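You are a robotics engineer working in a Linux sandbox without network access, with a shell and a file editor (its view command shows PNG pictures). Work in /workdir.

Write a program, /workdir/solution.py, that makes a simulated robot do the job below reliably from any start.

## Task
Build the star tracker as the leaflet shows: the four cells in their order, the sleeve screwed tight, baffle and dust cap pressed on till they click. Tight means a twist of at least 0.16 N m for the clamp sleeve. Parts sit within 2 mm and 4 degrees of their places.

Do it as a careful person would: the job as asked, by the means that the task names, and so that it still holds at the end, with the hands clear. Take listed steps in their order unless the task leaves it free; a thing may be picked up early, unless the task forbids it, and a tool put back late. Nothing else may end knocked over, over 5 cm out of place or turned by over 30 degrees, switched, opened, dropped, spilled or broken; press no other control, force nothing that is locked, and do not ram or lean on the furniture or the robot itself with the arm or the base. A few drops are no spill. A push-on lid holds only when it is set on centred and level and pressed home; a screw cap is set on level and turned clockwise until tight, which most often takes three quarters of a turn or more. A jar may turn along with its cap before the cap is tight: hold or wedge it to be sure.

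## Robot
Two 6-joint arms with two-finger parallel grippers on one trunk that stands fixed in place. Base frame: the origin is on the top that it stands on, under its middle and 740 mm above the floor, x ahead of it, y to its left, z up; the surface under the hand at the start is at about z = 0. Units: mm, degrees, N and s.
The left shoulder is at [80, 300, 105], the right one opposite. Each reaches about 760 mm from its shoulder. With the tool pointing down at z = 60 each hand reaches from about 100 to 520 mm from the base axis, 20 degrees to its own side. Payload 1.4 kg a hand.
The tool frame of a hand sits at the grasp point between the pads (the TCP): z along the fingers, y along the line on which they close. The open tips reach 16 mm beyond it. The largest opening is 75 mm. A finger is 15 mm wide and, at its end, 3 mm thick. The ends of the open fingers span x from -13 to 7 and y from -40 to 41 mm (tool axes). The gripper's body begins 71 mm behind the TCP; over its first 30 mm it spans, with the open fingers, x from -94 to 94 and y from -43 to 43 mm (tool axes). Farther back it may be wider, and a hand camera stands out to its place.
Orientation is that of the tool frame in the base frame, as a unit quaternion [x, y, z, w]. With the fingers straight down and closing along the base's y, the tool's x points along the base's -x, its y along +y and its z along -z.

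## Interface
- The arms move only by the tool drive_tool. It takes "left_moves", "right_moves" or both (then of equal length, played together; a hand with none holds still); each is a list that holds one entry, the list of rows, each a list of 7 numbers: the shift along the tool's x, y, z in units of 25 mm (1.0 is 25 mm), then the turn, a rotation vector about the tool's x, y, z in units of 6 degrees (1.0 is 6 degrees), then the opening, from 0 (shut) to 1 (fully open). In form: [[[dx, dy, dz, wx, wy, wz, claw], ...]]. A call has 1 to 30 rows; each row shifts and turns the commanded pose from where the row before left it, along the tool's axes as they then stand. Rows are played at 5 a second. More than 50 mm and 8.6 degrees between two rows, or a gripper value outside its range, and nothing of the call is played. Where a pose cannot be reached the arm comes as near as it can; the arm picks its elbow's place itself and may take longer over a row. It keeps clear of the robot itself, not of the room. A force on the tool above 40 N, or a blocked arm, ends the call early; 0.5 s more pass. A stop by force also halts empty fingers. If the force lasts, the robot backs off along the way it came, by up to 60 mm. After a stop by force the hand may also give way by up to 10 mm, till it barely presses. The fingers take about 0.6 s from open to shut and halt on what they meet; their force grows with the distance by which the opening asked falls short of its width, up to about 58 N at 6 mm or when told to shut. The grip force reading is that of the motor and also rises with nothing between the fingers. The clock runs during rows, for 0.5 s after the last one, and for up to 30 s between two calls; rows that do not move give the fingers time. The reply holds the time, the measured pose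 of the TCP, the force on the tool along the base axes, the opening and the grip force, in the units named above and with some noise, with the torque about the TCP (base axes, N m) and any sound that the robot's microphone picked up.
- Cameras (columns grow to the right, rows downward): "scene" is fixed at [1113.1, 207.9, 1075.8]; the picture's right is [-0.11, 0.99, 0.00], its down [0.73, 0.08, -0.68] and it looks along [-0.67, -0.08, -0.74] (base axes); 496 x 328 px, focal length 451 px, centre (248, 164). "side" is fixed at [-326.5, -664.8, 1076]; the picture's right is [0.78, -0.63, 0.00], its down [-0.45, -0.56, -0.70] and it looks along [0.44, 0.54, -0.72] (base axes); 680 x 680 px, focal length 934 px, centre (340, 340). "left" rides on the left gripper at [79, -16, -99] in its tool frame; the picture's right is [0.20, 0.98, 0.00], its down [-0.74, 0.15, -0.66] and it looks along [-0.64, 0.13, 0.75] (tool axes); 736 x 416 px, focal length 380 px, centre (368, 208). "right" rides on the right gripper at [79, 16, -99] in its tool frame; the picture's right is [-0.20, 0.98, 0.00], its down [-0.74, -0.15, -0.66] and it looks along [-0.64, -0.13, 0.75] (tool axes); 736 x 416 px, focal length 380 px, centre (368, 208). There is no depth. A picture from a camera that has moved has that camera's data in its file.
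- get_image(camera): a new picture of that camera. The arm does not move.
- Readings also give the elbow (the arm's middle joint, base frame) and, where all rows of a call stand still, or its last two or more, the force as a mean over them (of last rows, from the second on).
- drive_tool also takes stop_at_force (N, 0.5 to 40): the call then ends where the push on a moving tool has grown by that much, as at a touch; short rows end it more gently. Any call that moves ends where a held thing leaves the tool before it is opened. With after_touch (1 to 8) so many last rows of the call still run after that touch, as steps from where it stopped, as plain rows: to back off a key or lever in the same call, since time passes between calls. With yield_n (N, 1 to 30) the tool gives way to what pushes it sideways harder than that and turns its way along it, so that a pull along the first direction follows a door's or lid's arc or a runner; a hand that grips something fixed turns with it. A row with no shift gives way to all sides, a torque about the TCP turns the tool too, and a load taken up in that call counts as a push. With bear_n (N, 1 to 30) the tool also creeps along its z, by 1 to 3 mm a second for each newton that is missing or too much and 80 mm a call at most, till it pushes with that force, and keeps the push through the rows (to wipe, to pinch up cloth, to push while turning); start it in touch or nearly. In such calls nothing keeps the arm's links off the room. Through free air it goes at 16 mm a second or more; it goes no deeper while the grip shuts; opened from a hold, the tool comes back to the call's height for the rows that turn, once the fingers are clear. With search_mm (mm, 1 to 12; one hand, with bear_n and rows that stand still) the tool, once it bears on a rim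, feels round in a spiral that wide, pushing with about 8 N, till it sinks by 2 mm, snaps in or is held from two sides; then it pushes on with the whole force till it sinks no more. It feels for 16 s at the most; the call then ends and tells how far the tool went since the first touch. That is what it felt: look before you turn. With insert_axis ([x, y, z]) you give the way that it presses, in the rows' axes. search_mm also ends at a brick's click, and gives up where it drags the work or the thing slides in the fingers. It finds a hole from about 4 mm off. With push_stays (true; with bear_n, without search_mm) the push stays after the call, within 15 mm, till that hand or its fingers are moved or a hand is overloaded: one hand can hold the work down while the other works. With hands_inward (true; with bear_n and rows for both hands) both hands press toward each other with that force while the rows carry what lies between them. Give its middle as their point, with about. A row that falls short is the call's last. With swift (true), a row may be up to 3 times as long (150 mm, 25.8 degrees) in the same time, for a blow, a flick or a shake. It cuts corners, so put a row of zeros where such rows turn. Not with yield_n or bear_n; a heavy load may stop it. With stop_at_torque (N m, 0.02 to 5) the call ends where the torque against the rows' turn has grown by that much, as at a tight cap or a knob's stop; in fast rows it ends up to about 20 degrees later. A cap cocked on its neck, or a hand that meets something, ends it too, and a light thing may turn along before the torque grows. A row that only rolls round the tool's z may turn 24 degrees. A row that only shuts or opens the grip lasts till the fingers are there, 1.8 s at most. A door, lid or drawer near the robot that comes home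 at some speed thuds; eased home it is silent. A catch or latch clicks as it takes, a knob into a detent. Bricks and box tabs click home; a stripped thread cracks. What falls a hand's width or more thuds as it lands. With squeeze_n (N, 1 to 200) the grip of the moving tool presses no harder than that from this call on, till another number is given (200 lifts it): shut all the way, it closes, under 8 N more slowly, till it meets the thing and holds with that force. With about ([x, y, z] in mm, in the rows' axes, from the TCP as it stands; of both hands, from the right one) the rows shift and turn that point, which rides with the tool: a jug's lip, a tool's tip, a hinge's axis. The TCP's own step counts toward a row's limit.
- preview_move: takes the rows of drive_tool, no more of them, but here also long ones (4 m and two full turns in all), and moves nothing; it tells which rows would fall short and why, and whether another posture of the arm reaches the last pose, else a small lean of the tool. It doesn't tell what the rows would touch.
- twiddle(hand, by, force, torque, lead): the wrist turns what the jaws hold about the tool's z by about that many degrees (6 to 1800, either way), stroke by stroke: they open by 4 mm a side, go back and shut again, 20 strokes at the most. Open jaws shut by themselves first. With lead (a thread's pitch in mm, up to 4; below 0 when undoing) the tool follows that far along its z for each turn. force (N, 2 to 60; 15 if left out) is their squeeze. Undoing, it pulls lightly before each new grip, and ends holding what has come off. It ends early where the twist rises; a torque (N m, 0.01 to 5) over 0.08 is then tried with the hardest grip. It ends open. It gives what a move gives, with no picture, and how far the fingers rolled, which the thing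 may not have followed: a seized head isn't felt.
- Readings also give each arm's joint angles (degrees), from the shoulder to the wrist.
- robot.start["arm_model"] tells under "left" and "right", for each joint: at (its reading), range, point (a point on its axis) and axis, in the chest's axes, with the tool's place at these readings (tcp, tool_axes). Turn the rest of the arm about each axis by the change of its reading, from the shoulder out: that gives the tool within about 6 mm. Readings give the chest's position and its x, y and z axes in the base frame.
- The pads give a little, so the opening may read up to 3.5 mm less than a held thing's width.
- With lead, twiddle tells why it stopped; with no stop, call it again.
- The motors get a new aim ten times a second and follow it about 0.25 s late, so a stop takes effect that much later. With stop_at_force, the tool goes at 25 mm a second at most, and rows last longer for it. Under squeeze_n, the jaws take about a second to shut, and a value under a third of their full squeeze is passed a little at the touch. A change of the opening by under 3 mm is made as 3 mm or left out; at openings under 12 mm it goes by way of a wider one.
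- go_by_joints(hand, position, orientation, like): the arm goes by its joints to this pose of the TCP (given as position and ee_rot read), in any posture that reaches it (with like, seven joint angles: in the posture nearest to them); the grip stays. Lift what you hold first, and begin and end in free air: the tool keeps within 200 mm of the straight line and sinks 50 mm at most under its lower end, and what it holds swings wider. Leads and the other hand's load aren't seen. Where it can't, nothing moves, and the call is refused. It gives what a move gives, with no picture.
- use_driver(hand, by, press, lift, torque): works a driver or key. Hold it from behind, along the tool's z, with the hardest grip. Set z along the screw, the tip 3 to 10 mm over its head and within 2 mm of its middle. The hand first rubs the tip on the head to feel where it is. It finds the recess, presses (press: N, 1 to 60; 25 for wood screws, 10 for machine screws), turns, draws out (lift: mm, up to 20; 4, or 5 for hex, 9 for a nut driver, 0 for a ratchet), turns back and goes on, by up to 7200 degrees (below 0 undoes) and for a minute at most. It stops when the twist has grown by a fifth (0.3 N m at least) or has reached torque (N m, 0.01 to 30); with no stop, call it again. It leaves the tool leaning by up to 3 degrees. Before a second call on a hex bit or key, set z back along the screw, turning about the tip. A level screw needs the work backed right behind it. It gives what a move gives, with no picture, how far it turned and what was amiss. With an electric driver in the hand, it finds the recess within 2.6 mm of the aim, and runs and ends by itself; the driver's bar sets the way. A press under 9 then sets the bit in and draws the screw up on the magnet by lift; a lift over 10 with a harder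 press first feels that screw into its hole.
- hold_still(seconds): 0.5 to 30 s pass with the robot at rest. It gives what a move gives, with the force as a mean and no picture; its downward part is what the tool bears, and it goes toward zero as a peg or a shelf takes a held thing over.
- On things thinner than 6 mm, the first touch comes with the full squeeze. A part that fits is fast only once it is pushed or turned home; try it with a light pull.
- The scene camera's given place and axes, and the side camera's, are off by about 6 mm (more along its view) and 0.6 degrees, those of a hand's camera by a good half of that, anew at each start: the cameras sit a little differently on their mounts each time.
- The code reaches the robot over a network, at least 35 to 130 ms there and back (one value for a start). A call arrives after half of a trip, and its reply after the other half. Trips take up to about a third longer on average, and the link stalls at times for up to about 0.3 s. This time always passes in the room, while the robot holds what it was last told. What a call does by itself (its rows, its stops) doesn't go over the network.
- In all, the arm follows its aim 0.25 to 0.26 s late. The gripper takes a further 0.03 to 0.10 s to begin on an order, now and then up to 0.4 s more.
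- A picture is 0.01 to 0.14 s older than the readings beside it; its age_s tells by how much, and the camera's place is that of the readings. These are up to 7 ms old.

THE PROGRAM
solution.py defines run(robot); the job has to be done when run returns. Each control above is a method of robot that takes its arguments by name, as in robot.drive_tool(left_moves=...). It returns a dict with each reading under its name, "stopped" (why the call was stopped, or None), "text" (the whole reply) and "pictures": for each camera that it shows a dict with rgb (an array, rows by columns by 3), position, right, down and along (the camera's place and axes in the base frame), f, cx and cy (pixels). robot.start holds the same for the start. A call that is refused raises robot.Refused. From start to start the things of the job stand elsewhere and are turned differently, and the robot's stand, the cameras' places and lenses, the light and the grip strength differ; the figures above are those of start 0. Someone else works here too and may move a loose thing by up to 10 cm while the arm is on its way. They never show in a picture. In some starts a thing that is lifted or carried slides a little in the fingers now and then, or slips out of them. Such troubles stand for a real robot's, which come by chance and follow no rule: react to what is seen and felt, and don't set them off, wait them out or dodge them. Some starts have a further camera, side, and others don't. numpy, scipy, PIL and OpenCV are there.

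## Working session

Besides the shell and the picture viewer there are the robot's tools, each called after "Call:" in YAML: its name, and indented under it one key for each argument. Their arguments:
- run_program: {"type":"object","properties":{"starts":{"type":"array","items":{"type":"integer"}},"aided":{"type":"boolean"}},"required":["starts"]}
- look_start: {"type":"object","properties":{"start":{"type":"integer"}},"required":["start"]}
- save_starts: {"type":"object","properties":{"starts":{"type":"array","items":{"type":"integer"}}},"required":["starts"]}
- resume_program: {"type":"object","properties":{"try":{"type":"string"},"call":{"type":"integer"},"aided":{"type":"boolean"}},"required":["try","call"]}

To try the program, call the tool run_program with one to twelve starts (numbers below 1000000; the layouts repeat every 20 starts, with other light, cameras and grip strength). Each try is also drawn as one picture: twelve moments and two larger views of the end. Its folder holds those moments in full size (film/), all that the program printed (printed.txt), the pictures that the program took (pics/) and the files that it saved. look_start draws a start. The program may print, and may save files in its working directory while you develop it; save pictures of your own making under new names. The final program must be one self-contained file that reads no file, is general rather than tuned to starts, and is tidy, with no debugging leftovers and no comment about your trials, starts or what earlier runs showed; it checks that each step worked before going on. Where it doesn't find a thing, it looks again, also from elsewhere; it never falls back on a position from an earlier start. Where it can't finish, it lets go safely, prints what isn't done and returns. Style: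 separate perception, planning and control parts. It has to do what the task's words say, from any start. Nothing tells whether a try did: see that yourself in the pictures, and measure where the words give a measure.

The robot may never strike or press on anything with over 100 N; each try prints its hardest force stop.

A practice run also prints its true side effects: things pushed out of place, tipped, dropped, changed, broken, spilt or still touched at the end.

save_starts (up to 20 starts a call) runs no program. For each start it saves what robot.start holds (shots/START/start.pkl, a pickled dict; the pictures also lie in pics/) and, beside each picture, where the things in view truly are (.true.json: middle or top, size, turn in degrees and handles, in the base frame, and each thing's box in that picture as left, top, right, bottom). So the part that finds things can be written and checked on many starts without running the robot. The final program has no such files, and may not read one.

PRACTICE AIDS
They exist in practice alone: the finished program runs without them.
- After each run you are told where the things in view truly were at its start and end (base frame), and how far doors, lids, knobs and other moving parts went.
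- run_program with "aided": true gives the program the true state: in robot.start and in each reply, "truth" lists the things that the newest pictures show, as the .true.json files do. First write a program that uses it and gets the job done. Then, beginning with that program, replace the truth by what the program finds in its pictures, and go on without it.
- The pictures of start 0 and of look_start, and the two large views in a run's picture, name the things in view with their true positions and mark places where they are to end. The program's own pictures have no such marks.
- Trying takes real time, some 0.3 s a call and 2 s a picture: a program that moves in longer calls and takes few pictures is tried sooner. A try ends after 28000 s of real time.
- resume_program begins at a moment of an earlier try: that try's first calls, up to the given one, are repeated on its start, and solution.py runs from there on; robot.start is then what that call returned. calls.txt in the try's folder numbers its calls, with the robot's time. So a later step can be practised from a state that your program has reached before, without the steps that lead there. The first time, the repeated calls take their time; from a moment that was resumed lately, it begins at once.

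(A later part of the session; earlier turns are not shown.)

```bash
cd /workdir; wc -l src/*.py; cat src/p4_plan.py
```

```text
  153 src/p0_head.py
  187 src/p1_things.py
  319 src/p2_view.py
  432 src/p3_scene.py
  334 src/p4_plan.py
  178 src/p5_control.py
  372 src/p6_task.py
 1975 total
from p3_scene import *  # build: drop


# ======================================================================================
# Planning
# ======================================================================================

OPEN = 75.0
OTHER = {"left": "right", "right": "left"}
STAND_OFF, LIFT, HOVER = 60.0, 45.0, 22.0

# Postures of the left arm: the hand's bearing, distance and height from its foot, its heading and tilt.
DRAWN_IN, PARK = (0, 210, 160, 0, 10), (35, 200, 160, 35, 8)
SURVEY = [(40, 200, 155, -55, 3), (15, 180, 155, 15, 6), (-30, 180, 155, -30, 6), (-70, 180, 155, -70, 6),
          (-40, 270, 190, -60, 22)]
FURTHER_LOOKS = [(-60, 250, 150, -120, 10), (-70, 310, 150, -70, 5), (-40, 260, 150, 20, 5),
                 (-5, 260, 150, 60, 5), (0, 200, 150, 65, 20), (15, 220, 150, 90, 20)]

# Balls that cover a finger (x, distance outward from its pad, z, radius) and the rest of the hand.
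FINGER_BALLS = np.array([(6, 1, 15, 1), (-6, 1, 14, 1), (4, 3, -12, 4), (-27, 2, -12, 3), (-50, 2, -36, 3),
                         (0, 9, -35, 8), (-25, 8, -38, 8), (-5, 13, -58, 12), (-35, 13, -58, 12),
                         (-70, 8, -55, 9), (-86, 12, -62, 10)], float)
HAND_BALLS = np.array([(-15, -27, -85, 18), (-15, 0, -85, 18), (-15, 27, -85, 18), (-73, -25, -85, 20),
                       (-73, 25, -85, 20), (-44, -25, -88, 20), (-44, 25, -88, 20), (-44, 0, -120, 38),
                       (-44, 0, -166, 40), (15, 5, -115, 14), (48, 10, -115, 14), (83, 17, -105, 26)], float)


def backed(T, distance):
    return T @ pose(p=(0, 0, -distance))


def spins(step=15):
    return pose(turn(2, np.arange(0, 360, step)))


def carry_along(G, part, old, new):
    """The tool pose G, taken along with a round part from its old pose to the new one."""
    R = upright_turn(old[:3, 2], new[:3, 2])
    return pose(R, part.centre(new) - R @ part.centre(old)) @ G


def grasps(part):
    """Tool poses in the part's frame that close across its axis, at various angles to it."""
    poses = []
    for foot, hold, least, most in part.bands:
        depth = min(hold - foot, 16)
        contact = np.array([1.3 - 0.47 * depth, 0, 15.5 - depth])
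        for angle in np.arange(-175, 176, 7):
            if least <= abs(angle) <= most:
                G = tool_pose((0, 0, hold), 0, angle) @ pose(p=-contact)
                lowest = apply(G, np.array([Hand.TIP, Hand.TIP_BACK]))[:, 2].min()
                poses.append(shifted(G, UP * max(0, foot - lowest)))
    return np.array(poses)


def tilt_of(G):
    return np.degrees(np.arctan2(-G[..., 2, 0], -G[..., 2, 2]))


Fetch = namedtuple("Fetch", "side pose opening relay")


class Room:
    """The obstacles for one arm."""

    def __init__(self, scene, other_arm, but=None, on_stack=False):
        self.balls = other_arm
        self.cylinders = [(np.eye(4), *tube[1:4]) for tube in MAST.tubes]
        feet = [pose(p=scene.calibration.foot(side)) for side in OTHER]
        self.cylinders += [(foot, 48, 0, 100) for foot in feet]
        self.cylinders += [(scene.place(part), part.radius, 0, part.height)
                           for part in scene.loose if part is not but]
        self.cylinders += [(pose(p=place * [1, 1, 0]), part.radius, 0, part.height)
                           for part, place in scene.last_place.items() if part in scene.missing()]
        self.boxes = [(foot, (-36, -100, 0), (36, 100, 6)) for foot in feet]
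        if not scene.jig:
            self.boxes.append((np.eye(4), (0, -600, 0), (600, 600, 65)))
        else:
            jig = scene.calibration.jig()
            self.boxes += [(jig, *box[:2]) for box in JIG.boxes[:4]]
            if not on_stack:
                self.cylinders.append((jig, 33 if SLEEVE in scene.built else 28, 0, 2 * scene.stack().middle[2] + 3))
        if scene.leaflet is not None:
            half = LEAFLET_WIDTH / 2 + 10
            self.boxes.append((scene.leaflet @ pose(turn(1, LEAFLET_LEAN)), (-5, -half, 0), (150, half, LEAFLET_SLOPE)))
        else:
            self.boxes.append((pose(turn(1, LEAFLET_LEAN), (490, 0, 0)), (0, -500, 0), (150, 500, LEAFLET_SLOPE)))

    def distance(self, points):
        flat = points.reshape(-1, 3)
        nearest = (cdist(flat, self.balls[:, :3]) - self.balls[:, 3]).min(1)
        for T, radius, foot, top in self.cylinders:
            x, y, z = T[:3, :3].T @ (flat - T[:3, 3]).T
            out, beyond = np.hypot(x, y) - radius, np.maximum(foot - z, z - top)
            nearest = np.minimum(nearest, np.where((out > 0) & (beyond > 0), np.hypot(out, beyond),
                                                   np.maximum(out, beyond)))
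        for T, low, high in self.boxes:
            local = T[:3, :3].T @ (flat - T[:3, 3]).T
            beyond = np.maximum(np.c_[list(low)] - local, local - np.c_[list(high)])
            nearest = np.minimum(nearest, norm(np.maximum(beyond, 0), axis=0) + np.minimum(beyond.max(0), 0))
        return nearest.reshape(points.shape[:-1])


class Planner:
    """Chooses arms, grasps and routes. It counts on the idle arm being parked."""

    def __init__(self, scene):
        self.scene, self.calibration = scene, scene.calibration
        self.random = np.random.default_rng(0)
        self.whim = 0.0

    def posture(self, side, view):
        azimuth, distance, height, heading, tilt = view
        arm, mirror = self.calibration.kinematics[side], 1 if side == "left" else -1
        return arm.inverse(tool_pose(arm.foot + turn(2, mirror * azimuth) @ (distance, 0, height),
                                     mirror * heading, tilt))

    def body(self, side, q, gap=OPEN, load=None):
        """Centres and radii of balls over the arm, those of hand and load first, and how many these are."""
        fingers = FINGER_BALLS + [0, gap / 2, 0, 0]
        balls = [fingers, fingers * [1, -1, 1, 1], HAND_BALLS * [1, self.calibration.hands[side].near, 1, 1]]
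        if load:
            part, grip = load
            rims = [turn(2, a) @ (part.radius, 0, z) for a in range(0, 360, 45) for z in (2, part.height - 2)]
            balls.append(np.c_[apply(grip, np.array(rims)), np.full(len(rims), 2)])
        balls = np.vstack(balls)
        (shoulder, elbow, pitch, yaw), T = self.calibration.chain(side, q)
        motor = yaw + 55 * (turn(2, q[..., 0]) @ turn(1, q[..., 1:4].sum(-1) - 90))[..., 2]
        arm = [motor, pitch, (2 * pitch + elbow) / 3, (pitch + 2 * elbow) / 3, elbow]
        hand = balls[:, :3] @ np.swapaxes(T[..., :3, :3], -1, -2) + T[..., None, :3, 3]
        upper = [(2 * elbow + shoulder) / 3, (elbow + 2 * shoulder) / 3, shoulder]
        return (np.concatenate([hand, np.stack(arm + upper, -2)], -2),
                np.r_[balls[:, 3], 35, 40, 40, 40, 50, 42, 42, 55], len(balls))

    def room(self, side, but=None, on_stack=False):
        centres, radii, _ = self.body(OTHER[side], self.posture(OTHER[side], PARK))
        return Room(self.scene, np.c_[centres, radii + 20 * (radii > 39)][radii > 8], but, on_stack)

    def clearance(self, side, q, room, gap=OPEN, load=None):
        """Room left around the arm, and between each ball and the table."""
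        centres, radii, hand = self.body(side, q, gap, load)
        own = norm(centres[..., :hand, None, :] - centres[..., None, -3:, :], axis=-1) - radii[-3:]
        free = room.distance(centres[..., :-3, :]) - radii[:-3]
        return (np.minimum(free.min(-1), (own.min(-1) - radii[:hand]).min(-1)),
                centres[..., :-3, 2] - radii[:-3])

    def strain(self, side, poses, room, gap=OPEN):
        """How awkward each series of tool poses is; infinite where it can't be done."""
        q = self.calibration.joints(side, poses)
        margin = self.calibration.kinematics[side].margin(q).min(-1)
        cost = np.full(margin.shape, np.inf)
        fit = (margin > 4) & (poses[..., 2, 3].min(-1) > 0)
        if fit.any():
            q = q[fit]
            free, height = self.clearance(side, q, room, gap)
            tips = np.zeros(height.shape[-1])
            tips[[0, 1, len(FINGER_BALLS), len(FINGER_BALLS) + 1]] = 14
            free, height, low = free.min(-1), (height + tips).min((-1, -2)), height.min((-1, -2))
            cost[fit] = (np.maximum(16 - margin[fit], 0) ** 2 / 15 + np.maximum(24 - free, 0) ** 2 / 15
                         + np.maximum(18 - height, 0) ** 2 / 15 + np.abs(q[:, 0, 4:]) @ (0.03, 0.015)
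                         + np.maximum(35 - q[..., 2].min(-1), 0) / 8
                         + np.where((free > 3) & (low > 3), 0, np.inf) + self.whim * self.random.random(len(q)))
        return cost

    @staticmethod
    def least(cost, G):
        """For each grasp, the least cost over its spins, and the tool pose that has it."""
        best = np.arange(len(cost)), cost.argmin(1)
        return cost[best], G[best]

    def at_rest(self, side, T, grips, room, gap=OPEN):
        """Taking up or setting down a part at T with each of these grasps."""
        level = pose(turn(2, bearing(T[:3, 2])) @ turn(1, angle_between(T[:3, 2], UP)), T[:3, 3])
        G = level @ spins() @ grips[:, None]
        slope = np.degrees(np.arcsin(np.abs(G[..., 2, 1]).clip(0, 1)))
        cost, sensible = np.full(slope.shape, np.inf), (slope < 20) & (G[..., 2, 2] < -0.4)
        series = G[sensible]
        series = np.stack([series, backed(series, STAND_OFF / 2), backed(series, STAND_OFF),
                           shifted(series, UP * LIFT)], 1)
        cost[sensible] = self.strain(side, series, room, gap) + 0.3 * slope[sensible]
        return self.least(cost, G)

    def at_seat(self, side, part, grips):
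        """Setting a part on the stack with each of these grasps; the camera is to see the stack under it."""
        G = shifted(self.calibration.jig(), UP * part.seat) @ spins() @ grips[:, None]
        series = np.stack([G, shifted(G, UP * (part.rim - part.seat + HOVER)), backed(G, STAND_OFF)], 2)
        cameras = grips @ self.calibration.hands[side].mount
        toward = cameras[:, :3, 3] * [1, 1, 0]
        under = 22 * toward / norm(toward, axis=1, keepdims=True) - 28 * UP - cameras[:, :3, 3]
        _, down, along = np.einsum("nij,ni->jn", cameras[:, :3, :3], under)
        cost = (np.maximum(0.15 * (10 - tilt_of(grips)), 0.04 * (tilt_of(grips) - 10))
                + 150 * np.maximum(-down / along - 0.54, 0))
        return self.least(self.strain(side, series, self.room(side, part, True)) + cost[:, None], G)

    def free_spots(self, part, lying):
        """Poses in which the part could be set down, clear of all else: upright, or also on its side."""
        x, y = (v.ravel() for v in np.meshgrid(np.arange(170, 420, 35), np.arange(-380, 381, 40)))
        spots = np.c_[x, y, 0 * x]
        spots = spots[self.room("left", part).distance(spots + 7 * UP) > part.height / 2 + 55]
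        spots = spots[self.random.permutation(len(spots))[:25]]
        ways = [(0, 0)] + [(90, heading) for heading in range(0, 360, 30)] * lying
        return [part.resting(spot, *way) for spot in spots for way in ways]

    def taking(self, side, part, grips, room):
        """Costs, tool poses and openings for each grasp; where room is short, it opens less or grips higher."""
        narrow = min(OPEN, 2 * part.radius + 12)
        options = [(*self.at_rest(side, self.scene.place(part), shifted(grips, UP * higher), room, gap), gap, extra)
                   for gap, higher, extra in ((OPEN, 0, 0), (narrow, 0, 4), (OPEN, 3.5, 4), (narrow, 3.5, 8))]
        costs = np.array([cost + extra for cost, _, _, extra in options])
        return costs.min(0), [(options[k][1][i], options[k][2]) for i, k in enumerate(costs.argmin(0))]

    def fetch(self, part):
        """How to take a loose part, and where to set it down first if that gives a much better grasp."""
        grips, on_stack = grasps(part), self.scene.over_stack(part.centre(self.scene.place(part)))
        ways = {side: self.taking(side, part, grips, self.room(side, part, on_stack)) for side in OTHER}
        take = {side: ways[side][0] for side in OTHER}
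        seat = {side: self.at_seat(side, part, grips)[0] for side in OTHER}

        def cheapest(first, second):
            return min(((first[side] + second[side]).min(), side, (first[side] + second[side]).argmin())
                       for side in OTHER)

        best, relay = cheapest(take, seat), None
        print("fetch", part.name, best)  # debug
        if best[0] > min(map(min, take.values())) + min(map(min, seat.values())) + 22:
            rooms = {side: self.room(side, part) for side in OTHER}
            for T in self.free_spots(part, self.scene.place(part)[2, 2] < 0.5):
                there = {side: self.at_rest(side, T, grips, rooms[side])[0] for side in OTHER}
                cost, side, index = cheapest(take, there)
                cost += cheapest(there, seat)[0] + 18
                if cost < best[0]:
                    best, relay = (cost, side, index), T
            print("   relay", best, relay is not None and to_twist(relay))  # debug
        cost, side, index = best
        if not np.isfinite(cost):
            raise Trouble(f"no way to take the {part.name}")
        print("   angle", round(tilt_of(grips[index])), ways[side][1][index][1], self.calibration.joints(side, ways[side][1][index][0]))  # debug
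        return Fetch(side, *ways[side][1][index], relay)

    def seat(self, side, part, grip):
        """The tool pose that seats a held part, or None."""
        cost, G = self.at_seat(side, part, inv(grip)[None])
        return G[0] if np.isfinite(cost[0]) else None

    def set_down(self, side, part, grip, wish=None):
        """The tool pose that sets a held part on the table, as wished if that can be done."""
        room = self.room(side, part)
        for spots in ([wish] * (wish is not None), self.free_spots(part, part is SLEEVE), self.free_spots(part, True)):
            options = [self.at_rest(side, T, inv(grip)[None], room) for T in spots]
            cost, G = min(options, key=lambda option: option[0][0], default=([np.inf], None))
            if np.isfinite(cost[0]):
                return G[0]
        raise Trouble(f"no place to set the {part.name} down")

    def best_of(self, poses, costs, rooms):
        """The arm and the index of the least awkward series of poses."""
        cost, side, index = min((cost.min(), side, cost.argmin()) for side in OTHER
                                for cost in [self.strain(side, poses, rooms[side]) + costs(side)])
        print("best_of", side, cost, self.calibration.joints(side, poses[index, 0]))  # debug
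        if not np.isfinite(cost):
            raise Trouble("no arm gets there")
        return side, index

    def on_axis(self, part, sweep):
        """The arm and the grasp, in the part's frame, for work on the top part; it may turn `sweep` either way."""
        grips = grasps(part)
        grips = (spins(10)[:, None] @ grips[np.abs(tilt_of(grips) - 27) < 22]).reshape(-1, 4, 4)
        T = shifted(self.calibration.jig(), UP * part.seat)
        G = T @ pose(turn(2, np.array([sweep, 0, -sweep]))) @ grips[:, None]
        series = np.concatenate([G, backed(G, STAND_OFF)[:, ::2]], 1)

        def costs(side):
            away = T[:3, 3] - self.calibration.kinematics[side].foot
            askew = (bearing(-G[:, 1, :3, 0]) - bearing(away) + 180) % 360 - 180
            return 0.1 * (tilt_of(grips) - grips[:, 2, 3]) + 0.05 * np.abs(askew) + 0.01 * norm(away[:2])

        side, index = self.best_of(series, costs, {side: self.room(side, part, True) for side in OTHER})
        return side, grips[index]

    def lookout(self, point, avoid):
        """An arm and a tool pose whose camera looks at the point from a heading unlike those to avoid."""
        heading, tilt = (v.ravel() for v in np.meshgrid(np.arange(-180, 180, 15), (-5, 5, 15, 25, 40)))
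        poses = tool_pose(point, heading, tilt) @ pose(p=(50, 0, -105))
        alike = sum(np.maximum(60 - np.abs((heading - h + 180) % 360 - 180), 0) for h in avoid)

        def costs(side):
            return alike + 0.2 * np.abs(tilt) + 0.02 * norm(point - self.calibration.foot(side))

        side, index = self.best_of(poses[:, None], costs, {side: self.room(side) for side in OTHER})
        return side, poses[index], heading[index]

    def hemmed_in(self, side, q):
        return self.clearance(side, q, self.room(side))[0] < 14 or self.calibration.tool(side, q)[2, 3] < 45

    def route(self, side, start, goal, gap, load):
        """Joint waypoints between the two that keep a margin from all things, or as much as the ends allow."""
        room, arm = self.room(side), self.calibration.kinematics[side]
        reach = np.array([5.0, 5.0, 4.5, 3.0, 3.0, 1.5])

        def free(q):
            around, height = self.clearance(side, q, room, gap, load)
            return np.minimum(around, height.min(-1))

        def length(vias):
            return norm(np.diff([start, *vias, goal], axis=0) * reach, axis=1).sum()

        def slack(vias):
            ends = [start, *vias, goal]
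            q = np.vstack([np.linspace(a, b, 2 + int(norm((b - a) * reach) / 15)) for a, b in zip(ends, ends[1:])])
            gone = np.r_[0, np.cumsum(norm(np.diff(q, axis=0) * reach, axis=1))]
            there = free(q)
            need = np.minimum(np.minimum(there[0] + 0.15 * gone, there[-1] + 0.15 * (gone[-1] - gone)) - 3, 25)
            return (there - need).min()

        def via(share, scatter):
            raised = self.random.uniform(0, 2) * scatter * np.array([0, -1, -0.3, 0.3, 0, 0])
            q = start + share * (goal - start) + raised + self.random.normal(0, scatter / 2, 6)
            return q.clip(arm.LIMITS[:, 0] + 6, arm.LIMITS[:, 1] - 6)

        best = slack([]), []
        for scatter in (8, 16, 30):
            if best[0] >= 0:
                break
            options = [[via(self.random.random(), scatter)] for _ in range(40)]
            options += [[via(self.random.uniform(0, 0.3), scatter), via(self.random.uniform(0.7, 1), scatter)]
                        for _ in range(120)]
            for vias in sorted(options, key=length):
                best = max(best, (slack(vias), vias), key=lambda option: option[0])
                if best[0] >= 0:
                    break
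        if best[1] or best[0] < 0: print("route", side, round(best[0], 1), len(best[1]), round(length(best[1])), round(length([])))  # debug
        if best[0] < -8:
            raise Trouble("no free way")
        return best[1]
```

```bash
cd /workdir; cat src/p6_task.py
```

```text
from p5_control import *  # build: drop


# ======================================================================================
# The task
# ======================================================================================

SQUEEZE, HARDEST = 40, 200
SWEEP = 45
SNUG, TIGHT = 0.19, 0.42


class Builder:
    """Does the steps of the leaflet, and looks after each whether it worked."""

    def __init__(self, robot):
        self.link = Link(robot)
        chest = np.array(robot.start["chest position"]).round()
        kinematics = {side: Kinematics(robot.start["arm_model"][side], chest) for side in OTHER}
        self.calibration = Calibration(kinematics, {side: Hand(self.link.mount(side)) for side in OTHER})
        self.scene = Scene(self.calibration)
        self.planner = Planner(self.scene)
        self.arms = {side: Arm(self.link, side, self.calibration) for side in OTHER}

    # ---- moving about and looking

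    def go(self, side, q):
        arm = self.arms[side]
        vias = self.planner.route(side, arm.q, q, arm.gap, self.scene.held.get(side))
        arm.follow([via for via in vias for _ in range(2)] + [q])

    def park(self, side):
        q = self.planner.posture(side, PARK)
        if np.abs(self.arms[side].q - q).max() > 3:
            self.go(side, q)

    def travel(self, side, T):
        self.park(OTHER[side])
        self.go(side, self.calibration.joints(side, T))

    def picture(self, side):
        self.calibration.drift(side)
        return self.link.call("get_image", camera=side)["pictures"][side], self.arms[side].q, self.arms[side].gap

    def observe(self, side):
        """Takes a picture and returns the things that were found in it."""
        return self.scene.take_in(Glance(self.calibration, side, *self.picture(side)))

    def tour(self, views):
        """Pictures from these postures of both arms; they also show how the cameras sit."""
        glances = []
        for side in OTHER:
            self.park(OTHER[side])
            pictures = []
            for view in views:
                self.go(side, self.planner.posture(side, view))
                pictures.append(self.picture(side))
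                self.calibration.hands[side].calibrate(pictures[-1][0], pictures[-1][2])
            glances += [Glance(self.calibration, side, *picture) for picture in pictures]
        return glances

    def survey(self):
        for side, arm in self.arms.items():
            arm.follow([self.planner.posture(side, view) for view in (DRAWN_IN, DRAWN_IN, PARK)])
        glances = []
        for views in (SURVEY, FURTHER_LOOKS):
            glances += self.tour(views)
            self.scene.take_in_all(glances)
            if (self.scene.jig and self.scene.leaflet is not None and not self.scene.missing()
                    and min(hand.agreement for hand in self.calibration.hands.values()) > 0.8):
                break
        print("survey", [round(h.agreement, 2) for h in self.calibration.hands.values()], [p.name for p in self.scene.missing()], self.calibration.state)  # debug
        if not self.scene.jig:
            raise Trouble("the jig is not to be found")

    def look_at(self, part, most, content):
        """Looks at the part's place from one side after another until `content()`, and returns that."""
        headings = []
        while not content() and len(headings) < most:
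            side, T, heading = self.planner.lookout(self.scene.whereabouts(part), headings)
            headings.append(heading)
            self.travel(side, T)
            self.observe(side)
        return content()

    def sits(self, part, proud):
        """Whether the part sits on the stack; it takes more than one look to deny that of one that is near."""
        near = self.scene.whereabouts(part) is not None and self.scene.over_stack(self.scene.whereabouts(part))
        return near and self.look_at(part, 2, lambda: self.scene.sits(part, proud))

    def find(self, part):
        """Looks for a missing part near its last place, then all over the table."""
        if self.scene.whereabouts(part) is not None:
            self.look_at(part, 4, lambda: not self.scene.doubtful(part))
        for side in OTHER:
            for view in SURVEY + FURTHER_LOOKS:
                if part in self.scene.loose:
                    return
                self.park(OTHER[side])
                self.go(side, self.planner.posture(side, view))
                self.observe(side)
        if part not in self.scene.loose:
            raise Trouble(f"the {part.name} is not to be found")

    # ---- taking and setting down

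    def close_in(self, side, part, G, opening=OPEN):
        """Brings the open fingers round a loose part, to the tool pose G as the pictures correct it."""
        arm, planned = self.arms[side], self.scene.place(part)

        def corrected():
            if part not in self.observe(side):
                raise Trouble(f"the {part.name} is not where it was")
            T = self.scene.loose[part].pose
            if norm(part.centre(T) - part.centre(planned)) > 25 or angle_between(T[:3, 2], planned[:3, 2]) > 25:
                raise Trouble(f"the {part.name} has moved")
            return carry_along(G, part, planned, T)

        self.travel(side, backed(G, STAND_OFF))
        goal = corrected()
        arm.open(opening)
        arm.line(backed(goal, 28))
        goal = corrected()
        arm.trim(backed(goal, 28), (0, 0, 28), (2, 3, 2, 4), 2)
        arm.line(goal, 7)
        arm.trim(goal, (0, 0, 10), (1.2, 1.0, 1.5, 4), 3)
        return goal

    def grasp(self, side, part, squeeze):
        self.arms[side].shut(squeeze)
        if not part.fits(self.arms[side].gap):
            self.scene.lose(part)
            raise Trouble(f"the fingers missed the {part.name}")

    def take(self, part):
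        """Takes a part up; returns the arm, and the pose for it on the table if it needs another grasp."""
        fetch = self.planner.fetch(part)
        arm = self.arms[fetch.side]
        self.close_in(fetch.side, part, fetch.pose, fetch.opening)
        tool = arm.tool
        self.grasp(fetch.side, part, SQUEEZE)
        self.scene.pick_up(fetch.side, part, tool)
        self.lift(fetch.side)
        return fetch.side, fetch.relay

    def lift(self, side):
        """Raises a held part straight up till it is clear, of the stack too if it is over it."""
        arm, (part, grip) = self.arms[side], self.scene.held[side]
        foot = (arm.tool @ grip)[:3, 3]
        rise = part.rim + HOVER - foot[2] if self.scene.over_stack(foot) else min(LIFT, 110 - foot[2])
        if rise > 2:
            arm.line_within_reach(shifted(arm.tool, UP * rise))

    def release(self, side):
        """Lets go and draws the fingers back."""
        arm = self.arms[side]
        if side in self.scene.held:
            self.scene.put_down(side, arm.q)
        arm.open()
        arm.line_within_reach(backed(arm.tool, STAND_OFF))

    def set_down(self, side, wish=None):
        arm = self.arms[side]
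        self.observe(side)
        part, grip = self.scene.held[side]
        G = self.planner.set_down(side, part, grip, wish)
        self.travel(side, shifted(G, UP * LIFT))
        self.observe(side)
        G = carry_along(G, part, G @ self.scene.held[side][1], G @ grip)
        arm.line(shifted(G, UP * 4), 7)
        arm.trim(G, (0, 0, 0), (4, 1, 2, 6), 2, free=False)
        self.release(side)
        self.link.call("hold_still", seconds=3)
        self.observe(side)

    def see_held(self, side):
        part = self.scene.held[side][0]
        seen = self.observe(side) if part.fits(self.arms[side].gap) else []
        if part not in seen:
            raise Trouble(f"the {part.name} is not seen in the hand")
        return seen

    # ---- building

    def aim(self, side, height):
        """The tool pose that has the held part upright on the stack's axis, with its foot at this height."""
        (part, grip), tool, jig = self.scene.held[side], self.arms[side].tool, self.scene.jig.pose
        return carry_along(tool, part, tool @ grip, jig @ pose(p=(0, 0, height)))

    def miss(self, side, height):
        """How far the held part is from there: sideways, in height, in tilt."""
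        T = inv(self.scene.jig.pose) @ self.arms[side].tool @ self.scene.held[side][1]
        print("   miss", height, T[:3, 3] - [0, 0, height], round(angle_between(T[:3, 2], UP), 1), "grip", to_twist(self.scene.held[side][1]))  # debug
        return norm(T[:2, 3]), T[2, 3] - height, angle_between(T[:3, 2], UP)

    def align(self, side, height, tolerance):
        """Looks and corrects until the held part hangs over the stack at this height."""
        arm = self.arms[side]
        for _ in range(7):
            in_sight = JIG in self.see_held(side)
            sideways, high, tilt = self.miss(side, height)
            if in_sight and sideways < tolerance and abs(high) < 1 + tolerance and tilt < 2:
                return
            goal, foot = self.aim(side, height), self.scene.held[side][1][:3, 3]
            if sideways > 5:
                arm.line(shifted(goal, UP * max(high, 8)), 6)
                continue
            if abs(high) > 5:
                arm.line(shifted(goal, UP * min(4, sideways)), 6)
            arm.trim(goal, foot, (0.6 * tolerance, 1, 1, 5), 4)
        if not in_sight:
            raise Trouble("the stack is not seen")
        if sideways > tolerance + 1:
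            raise Trouble("the hand does not settle over the stack")

    def set_on(self, side):
        """Lowers the held part onto the stack and lets go of it."""
        arm = self.arms[side]
        self.see_held(side)
        part, grip = self.scene.held[side]
        G = self.planner.seat(side, part, grip)
        print("   slide", round(self.scene.slide(side), 1))  # debug
        if G is None or self.scene.slide(side) > 8:
            return self.set_down(side)
        self.travel(side, shifted(G, UP * (part.rim - part.seat + HOVER)))
        rest = part.seat + part.proud
        for _ in range(3):
            self.align(side, part.rim + 3.5, 0.8)
            heights = np.linspace(part.rim - 2, rest, 2 + int((part.rim - rest) / 14))
            for height in heights if part.rim - rest > 3.5 else [rest]:
                arm.trim(self.aim(side, height), self.scene.held[side][1][:3, 3], (0.7, 1.2, 1.2, 5), 2, free=False)
                if part.rim - height > 10 or height == rest:
                    self.see_held(side)
                    if self.miss(side, height)[1] > 4:
                        break
            if self.miss(side, rest)[1] < 2.5:
                break
            arm.line(self.aim(side, part.rim + 4), 5, free=False)
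        self.release(side)
        self.observe(side)

    def mount(self, part):
        """Gets a part onto the stack, unless it sits there already."""
        for _ in range(4):
            side, relay = self.scene.holder(part), None
            if not side:
                self.find(part)
                if self.sits(part, part.proud):
                    return
                self.find(part)
                side, relay = self.take(part)
            if relay is None:
                self.set_on(side)
            else:
                self.set_down(side, relay)
        if not self.sits(part, part.proud):
            raise Trouble(f"the {part.name} does not sit right")

    def screw(self, part):
        """Turns the sleeve clockwise, stroke by stroke, until the twist shows that it is tight."""
        side, grip = self.planner.on_axis(part, SWEEP)
        arm = self.arms[side]
        T = shifted(self.calibration.jig(), self.scene.place(part)[:3, 3] - self.calibration.jig()[:3, 3])
        start = self.close_in(side, part, T @ pose(turn(2, SWEEP)) @ grip)
        axis = pose(p=part.centre(self.scene.loose[part].pose))

        def turned(*angles):
            return self.calibration.joints(side, axis @ pose(turn(2, -np.array(angles))) @ inv(axis) @ start)

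        twists = [SNUG]
        for stroke in range(20):
            self.grasp(side, part, SQUEEZE)
            angle = 0
            while angle < 2 * SWEEP and twists[-1] < TIGHT:
                step = 10 if max(twists[-2:]) < SNUG else 2.5
                arm.follow(turned(angle + step / 2, angle + step), free=False)
                angle += step
                twists.append(arm.reading("moment")[2])
            print("stroke", stroke, twists[-14:])  # debug
            if twists[-1] >= TIGHT:
                break
            arm.open()
            arm.follow(turned(*np.linspace(angle, 0, 13)[1:]))
            arm.trim(start, (0, 0, 0), (1.2, 2, 2, 5), 2)
        arm.follow(turned(angle - 3), free=False)
        self.release(side)
        self.observe(side)
        if twists[-1] < TIGHT:
            raise Trouble("the sleeve does not get tight")
        if not self.sits(part, 0):
            raise Trouble("the sleeve has jammed above its seat")

    def press(self, part, clicks):
        """Takes a part that rests on the stack and presses it home, harder and harder, until it clicks."""
        side, grip = self.planner.on_axis(part, 0)
        arm = self.arms[side]
        T = shifted(self.calibration.jig(), self.scene.place(part)[:3, 3] - self.calibration.jig()[:3, 3])
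        self.close_in(side, part, T @ grip)
        self.grasp(side, part, HARDEST)
        touching = arm.command
        for force in range(8, 45, 4):
            arm.push_down(touching, force)
            print("   push", force, arm.reading("ft_force"), arm.gap, self.link.clicks)  # debug
            if self.link.clicks > clicks or arm.reading("ft_force")[2] > 35:
                break
        arm.push_down(touching, 0)
        arm.ways[:] = 0
        self.release(side)
        self.observe(side)
        if self.link.clicks == clicks:
            raise Trouble(f"the {part.name} does not click")

    def install(self, part):
        clicks = self.link.clicks
        for attempt in range(10):
            self.planner.whim = 4.0 * attempt
            try:
                print("==", part.name, attempt, self.link.readings["t"])  # debug
                if attempt:
                    self.recover()
                if attempt % 2 == 0 and self.scene.holder(part):
                    self.set_down(self.scene.holder(part))
                self.mount(part)
                if part is SLEEVE:
                    self.screw(part)
                elif part not in CELLS:
                    self.press(part, clicks)
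                return self.scene.build_in(part)
            except Trouble as trouble:
                print("TROUBLE", trouble)  # debug
                last = trouble
        raise last

    def recover(self):
        """Brings both hands into the clear after a step has gone wrong."""
        for side, arm in self.arms.items():
            if side in self.scene.held and not self.scene.held[side][0].fits(arm.gap):
                self.scene.drop(side, arm.q)
            if side in self.scene.held:
                self.lift(side)
            elif self.planner.hemmed_in(side, arm.q):
                self.release(side)
            else:
                arm.open()

    def build(self):
        self.survey()
        for part in PARTS:
            self.install(part)

    def finish(self):
        """Sets down what is held and takes the hands away."""
        for _ in range(4):
            try:
                self.recover()
                for side in list(self.scene.held):
                    self.set_down(side)
                for side in OTHER:
                    self.park(side)
                return
            except Trouble as trouble:
                print(f"While clearing the hands: {trouble}.")


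def run(robot):
    builder = Builder(robot)
    try:
        builder.build()
    except Trouble as trouble:
        left = ", ".join(part.name for part in PARTS if part not in builder.scene.built)
        print(f"Stopped: {trouble}. Not fitted: {left}.")
    builder.finish()
```

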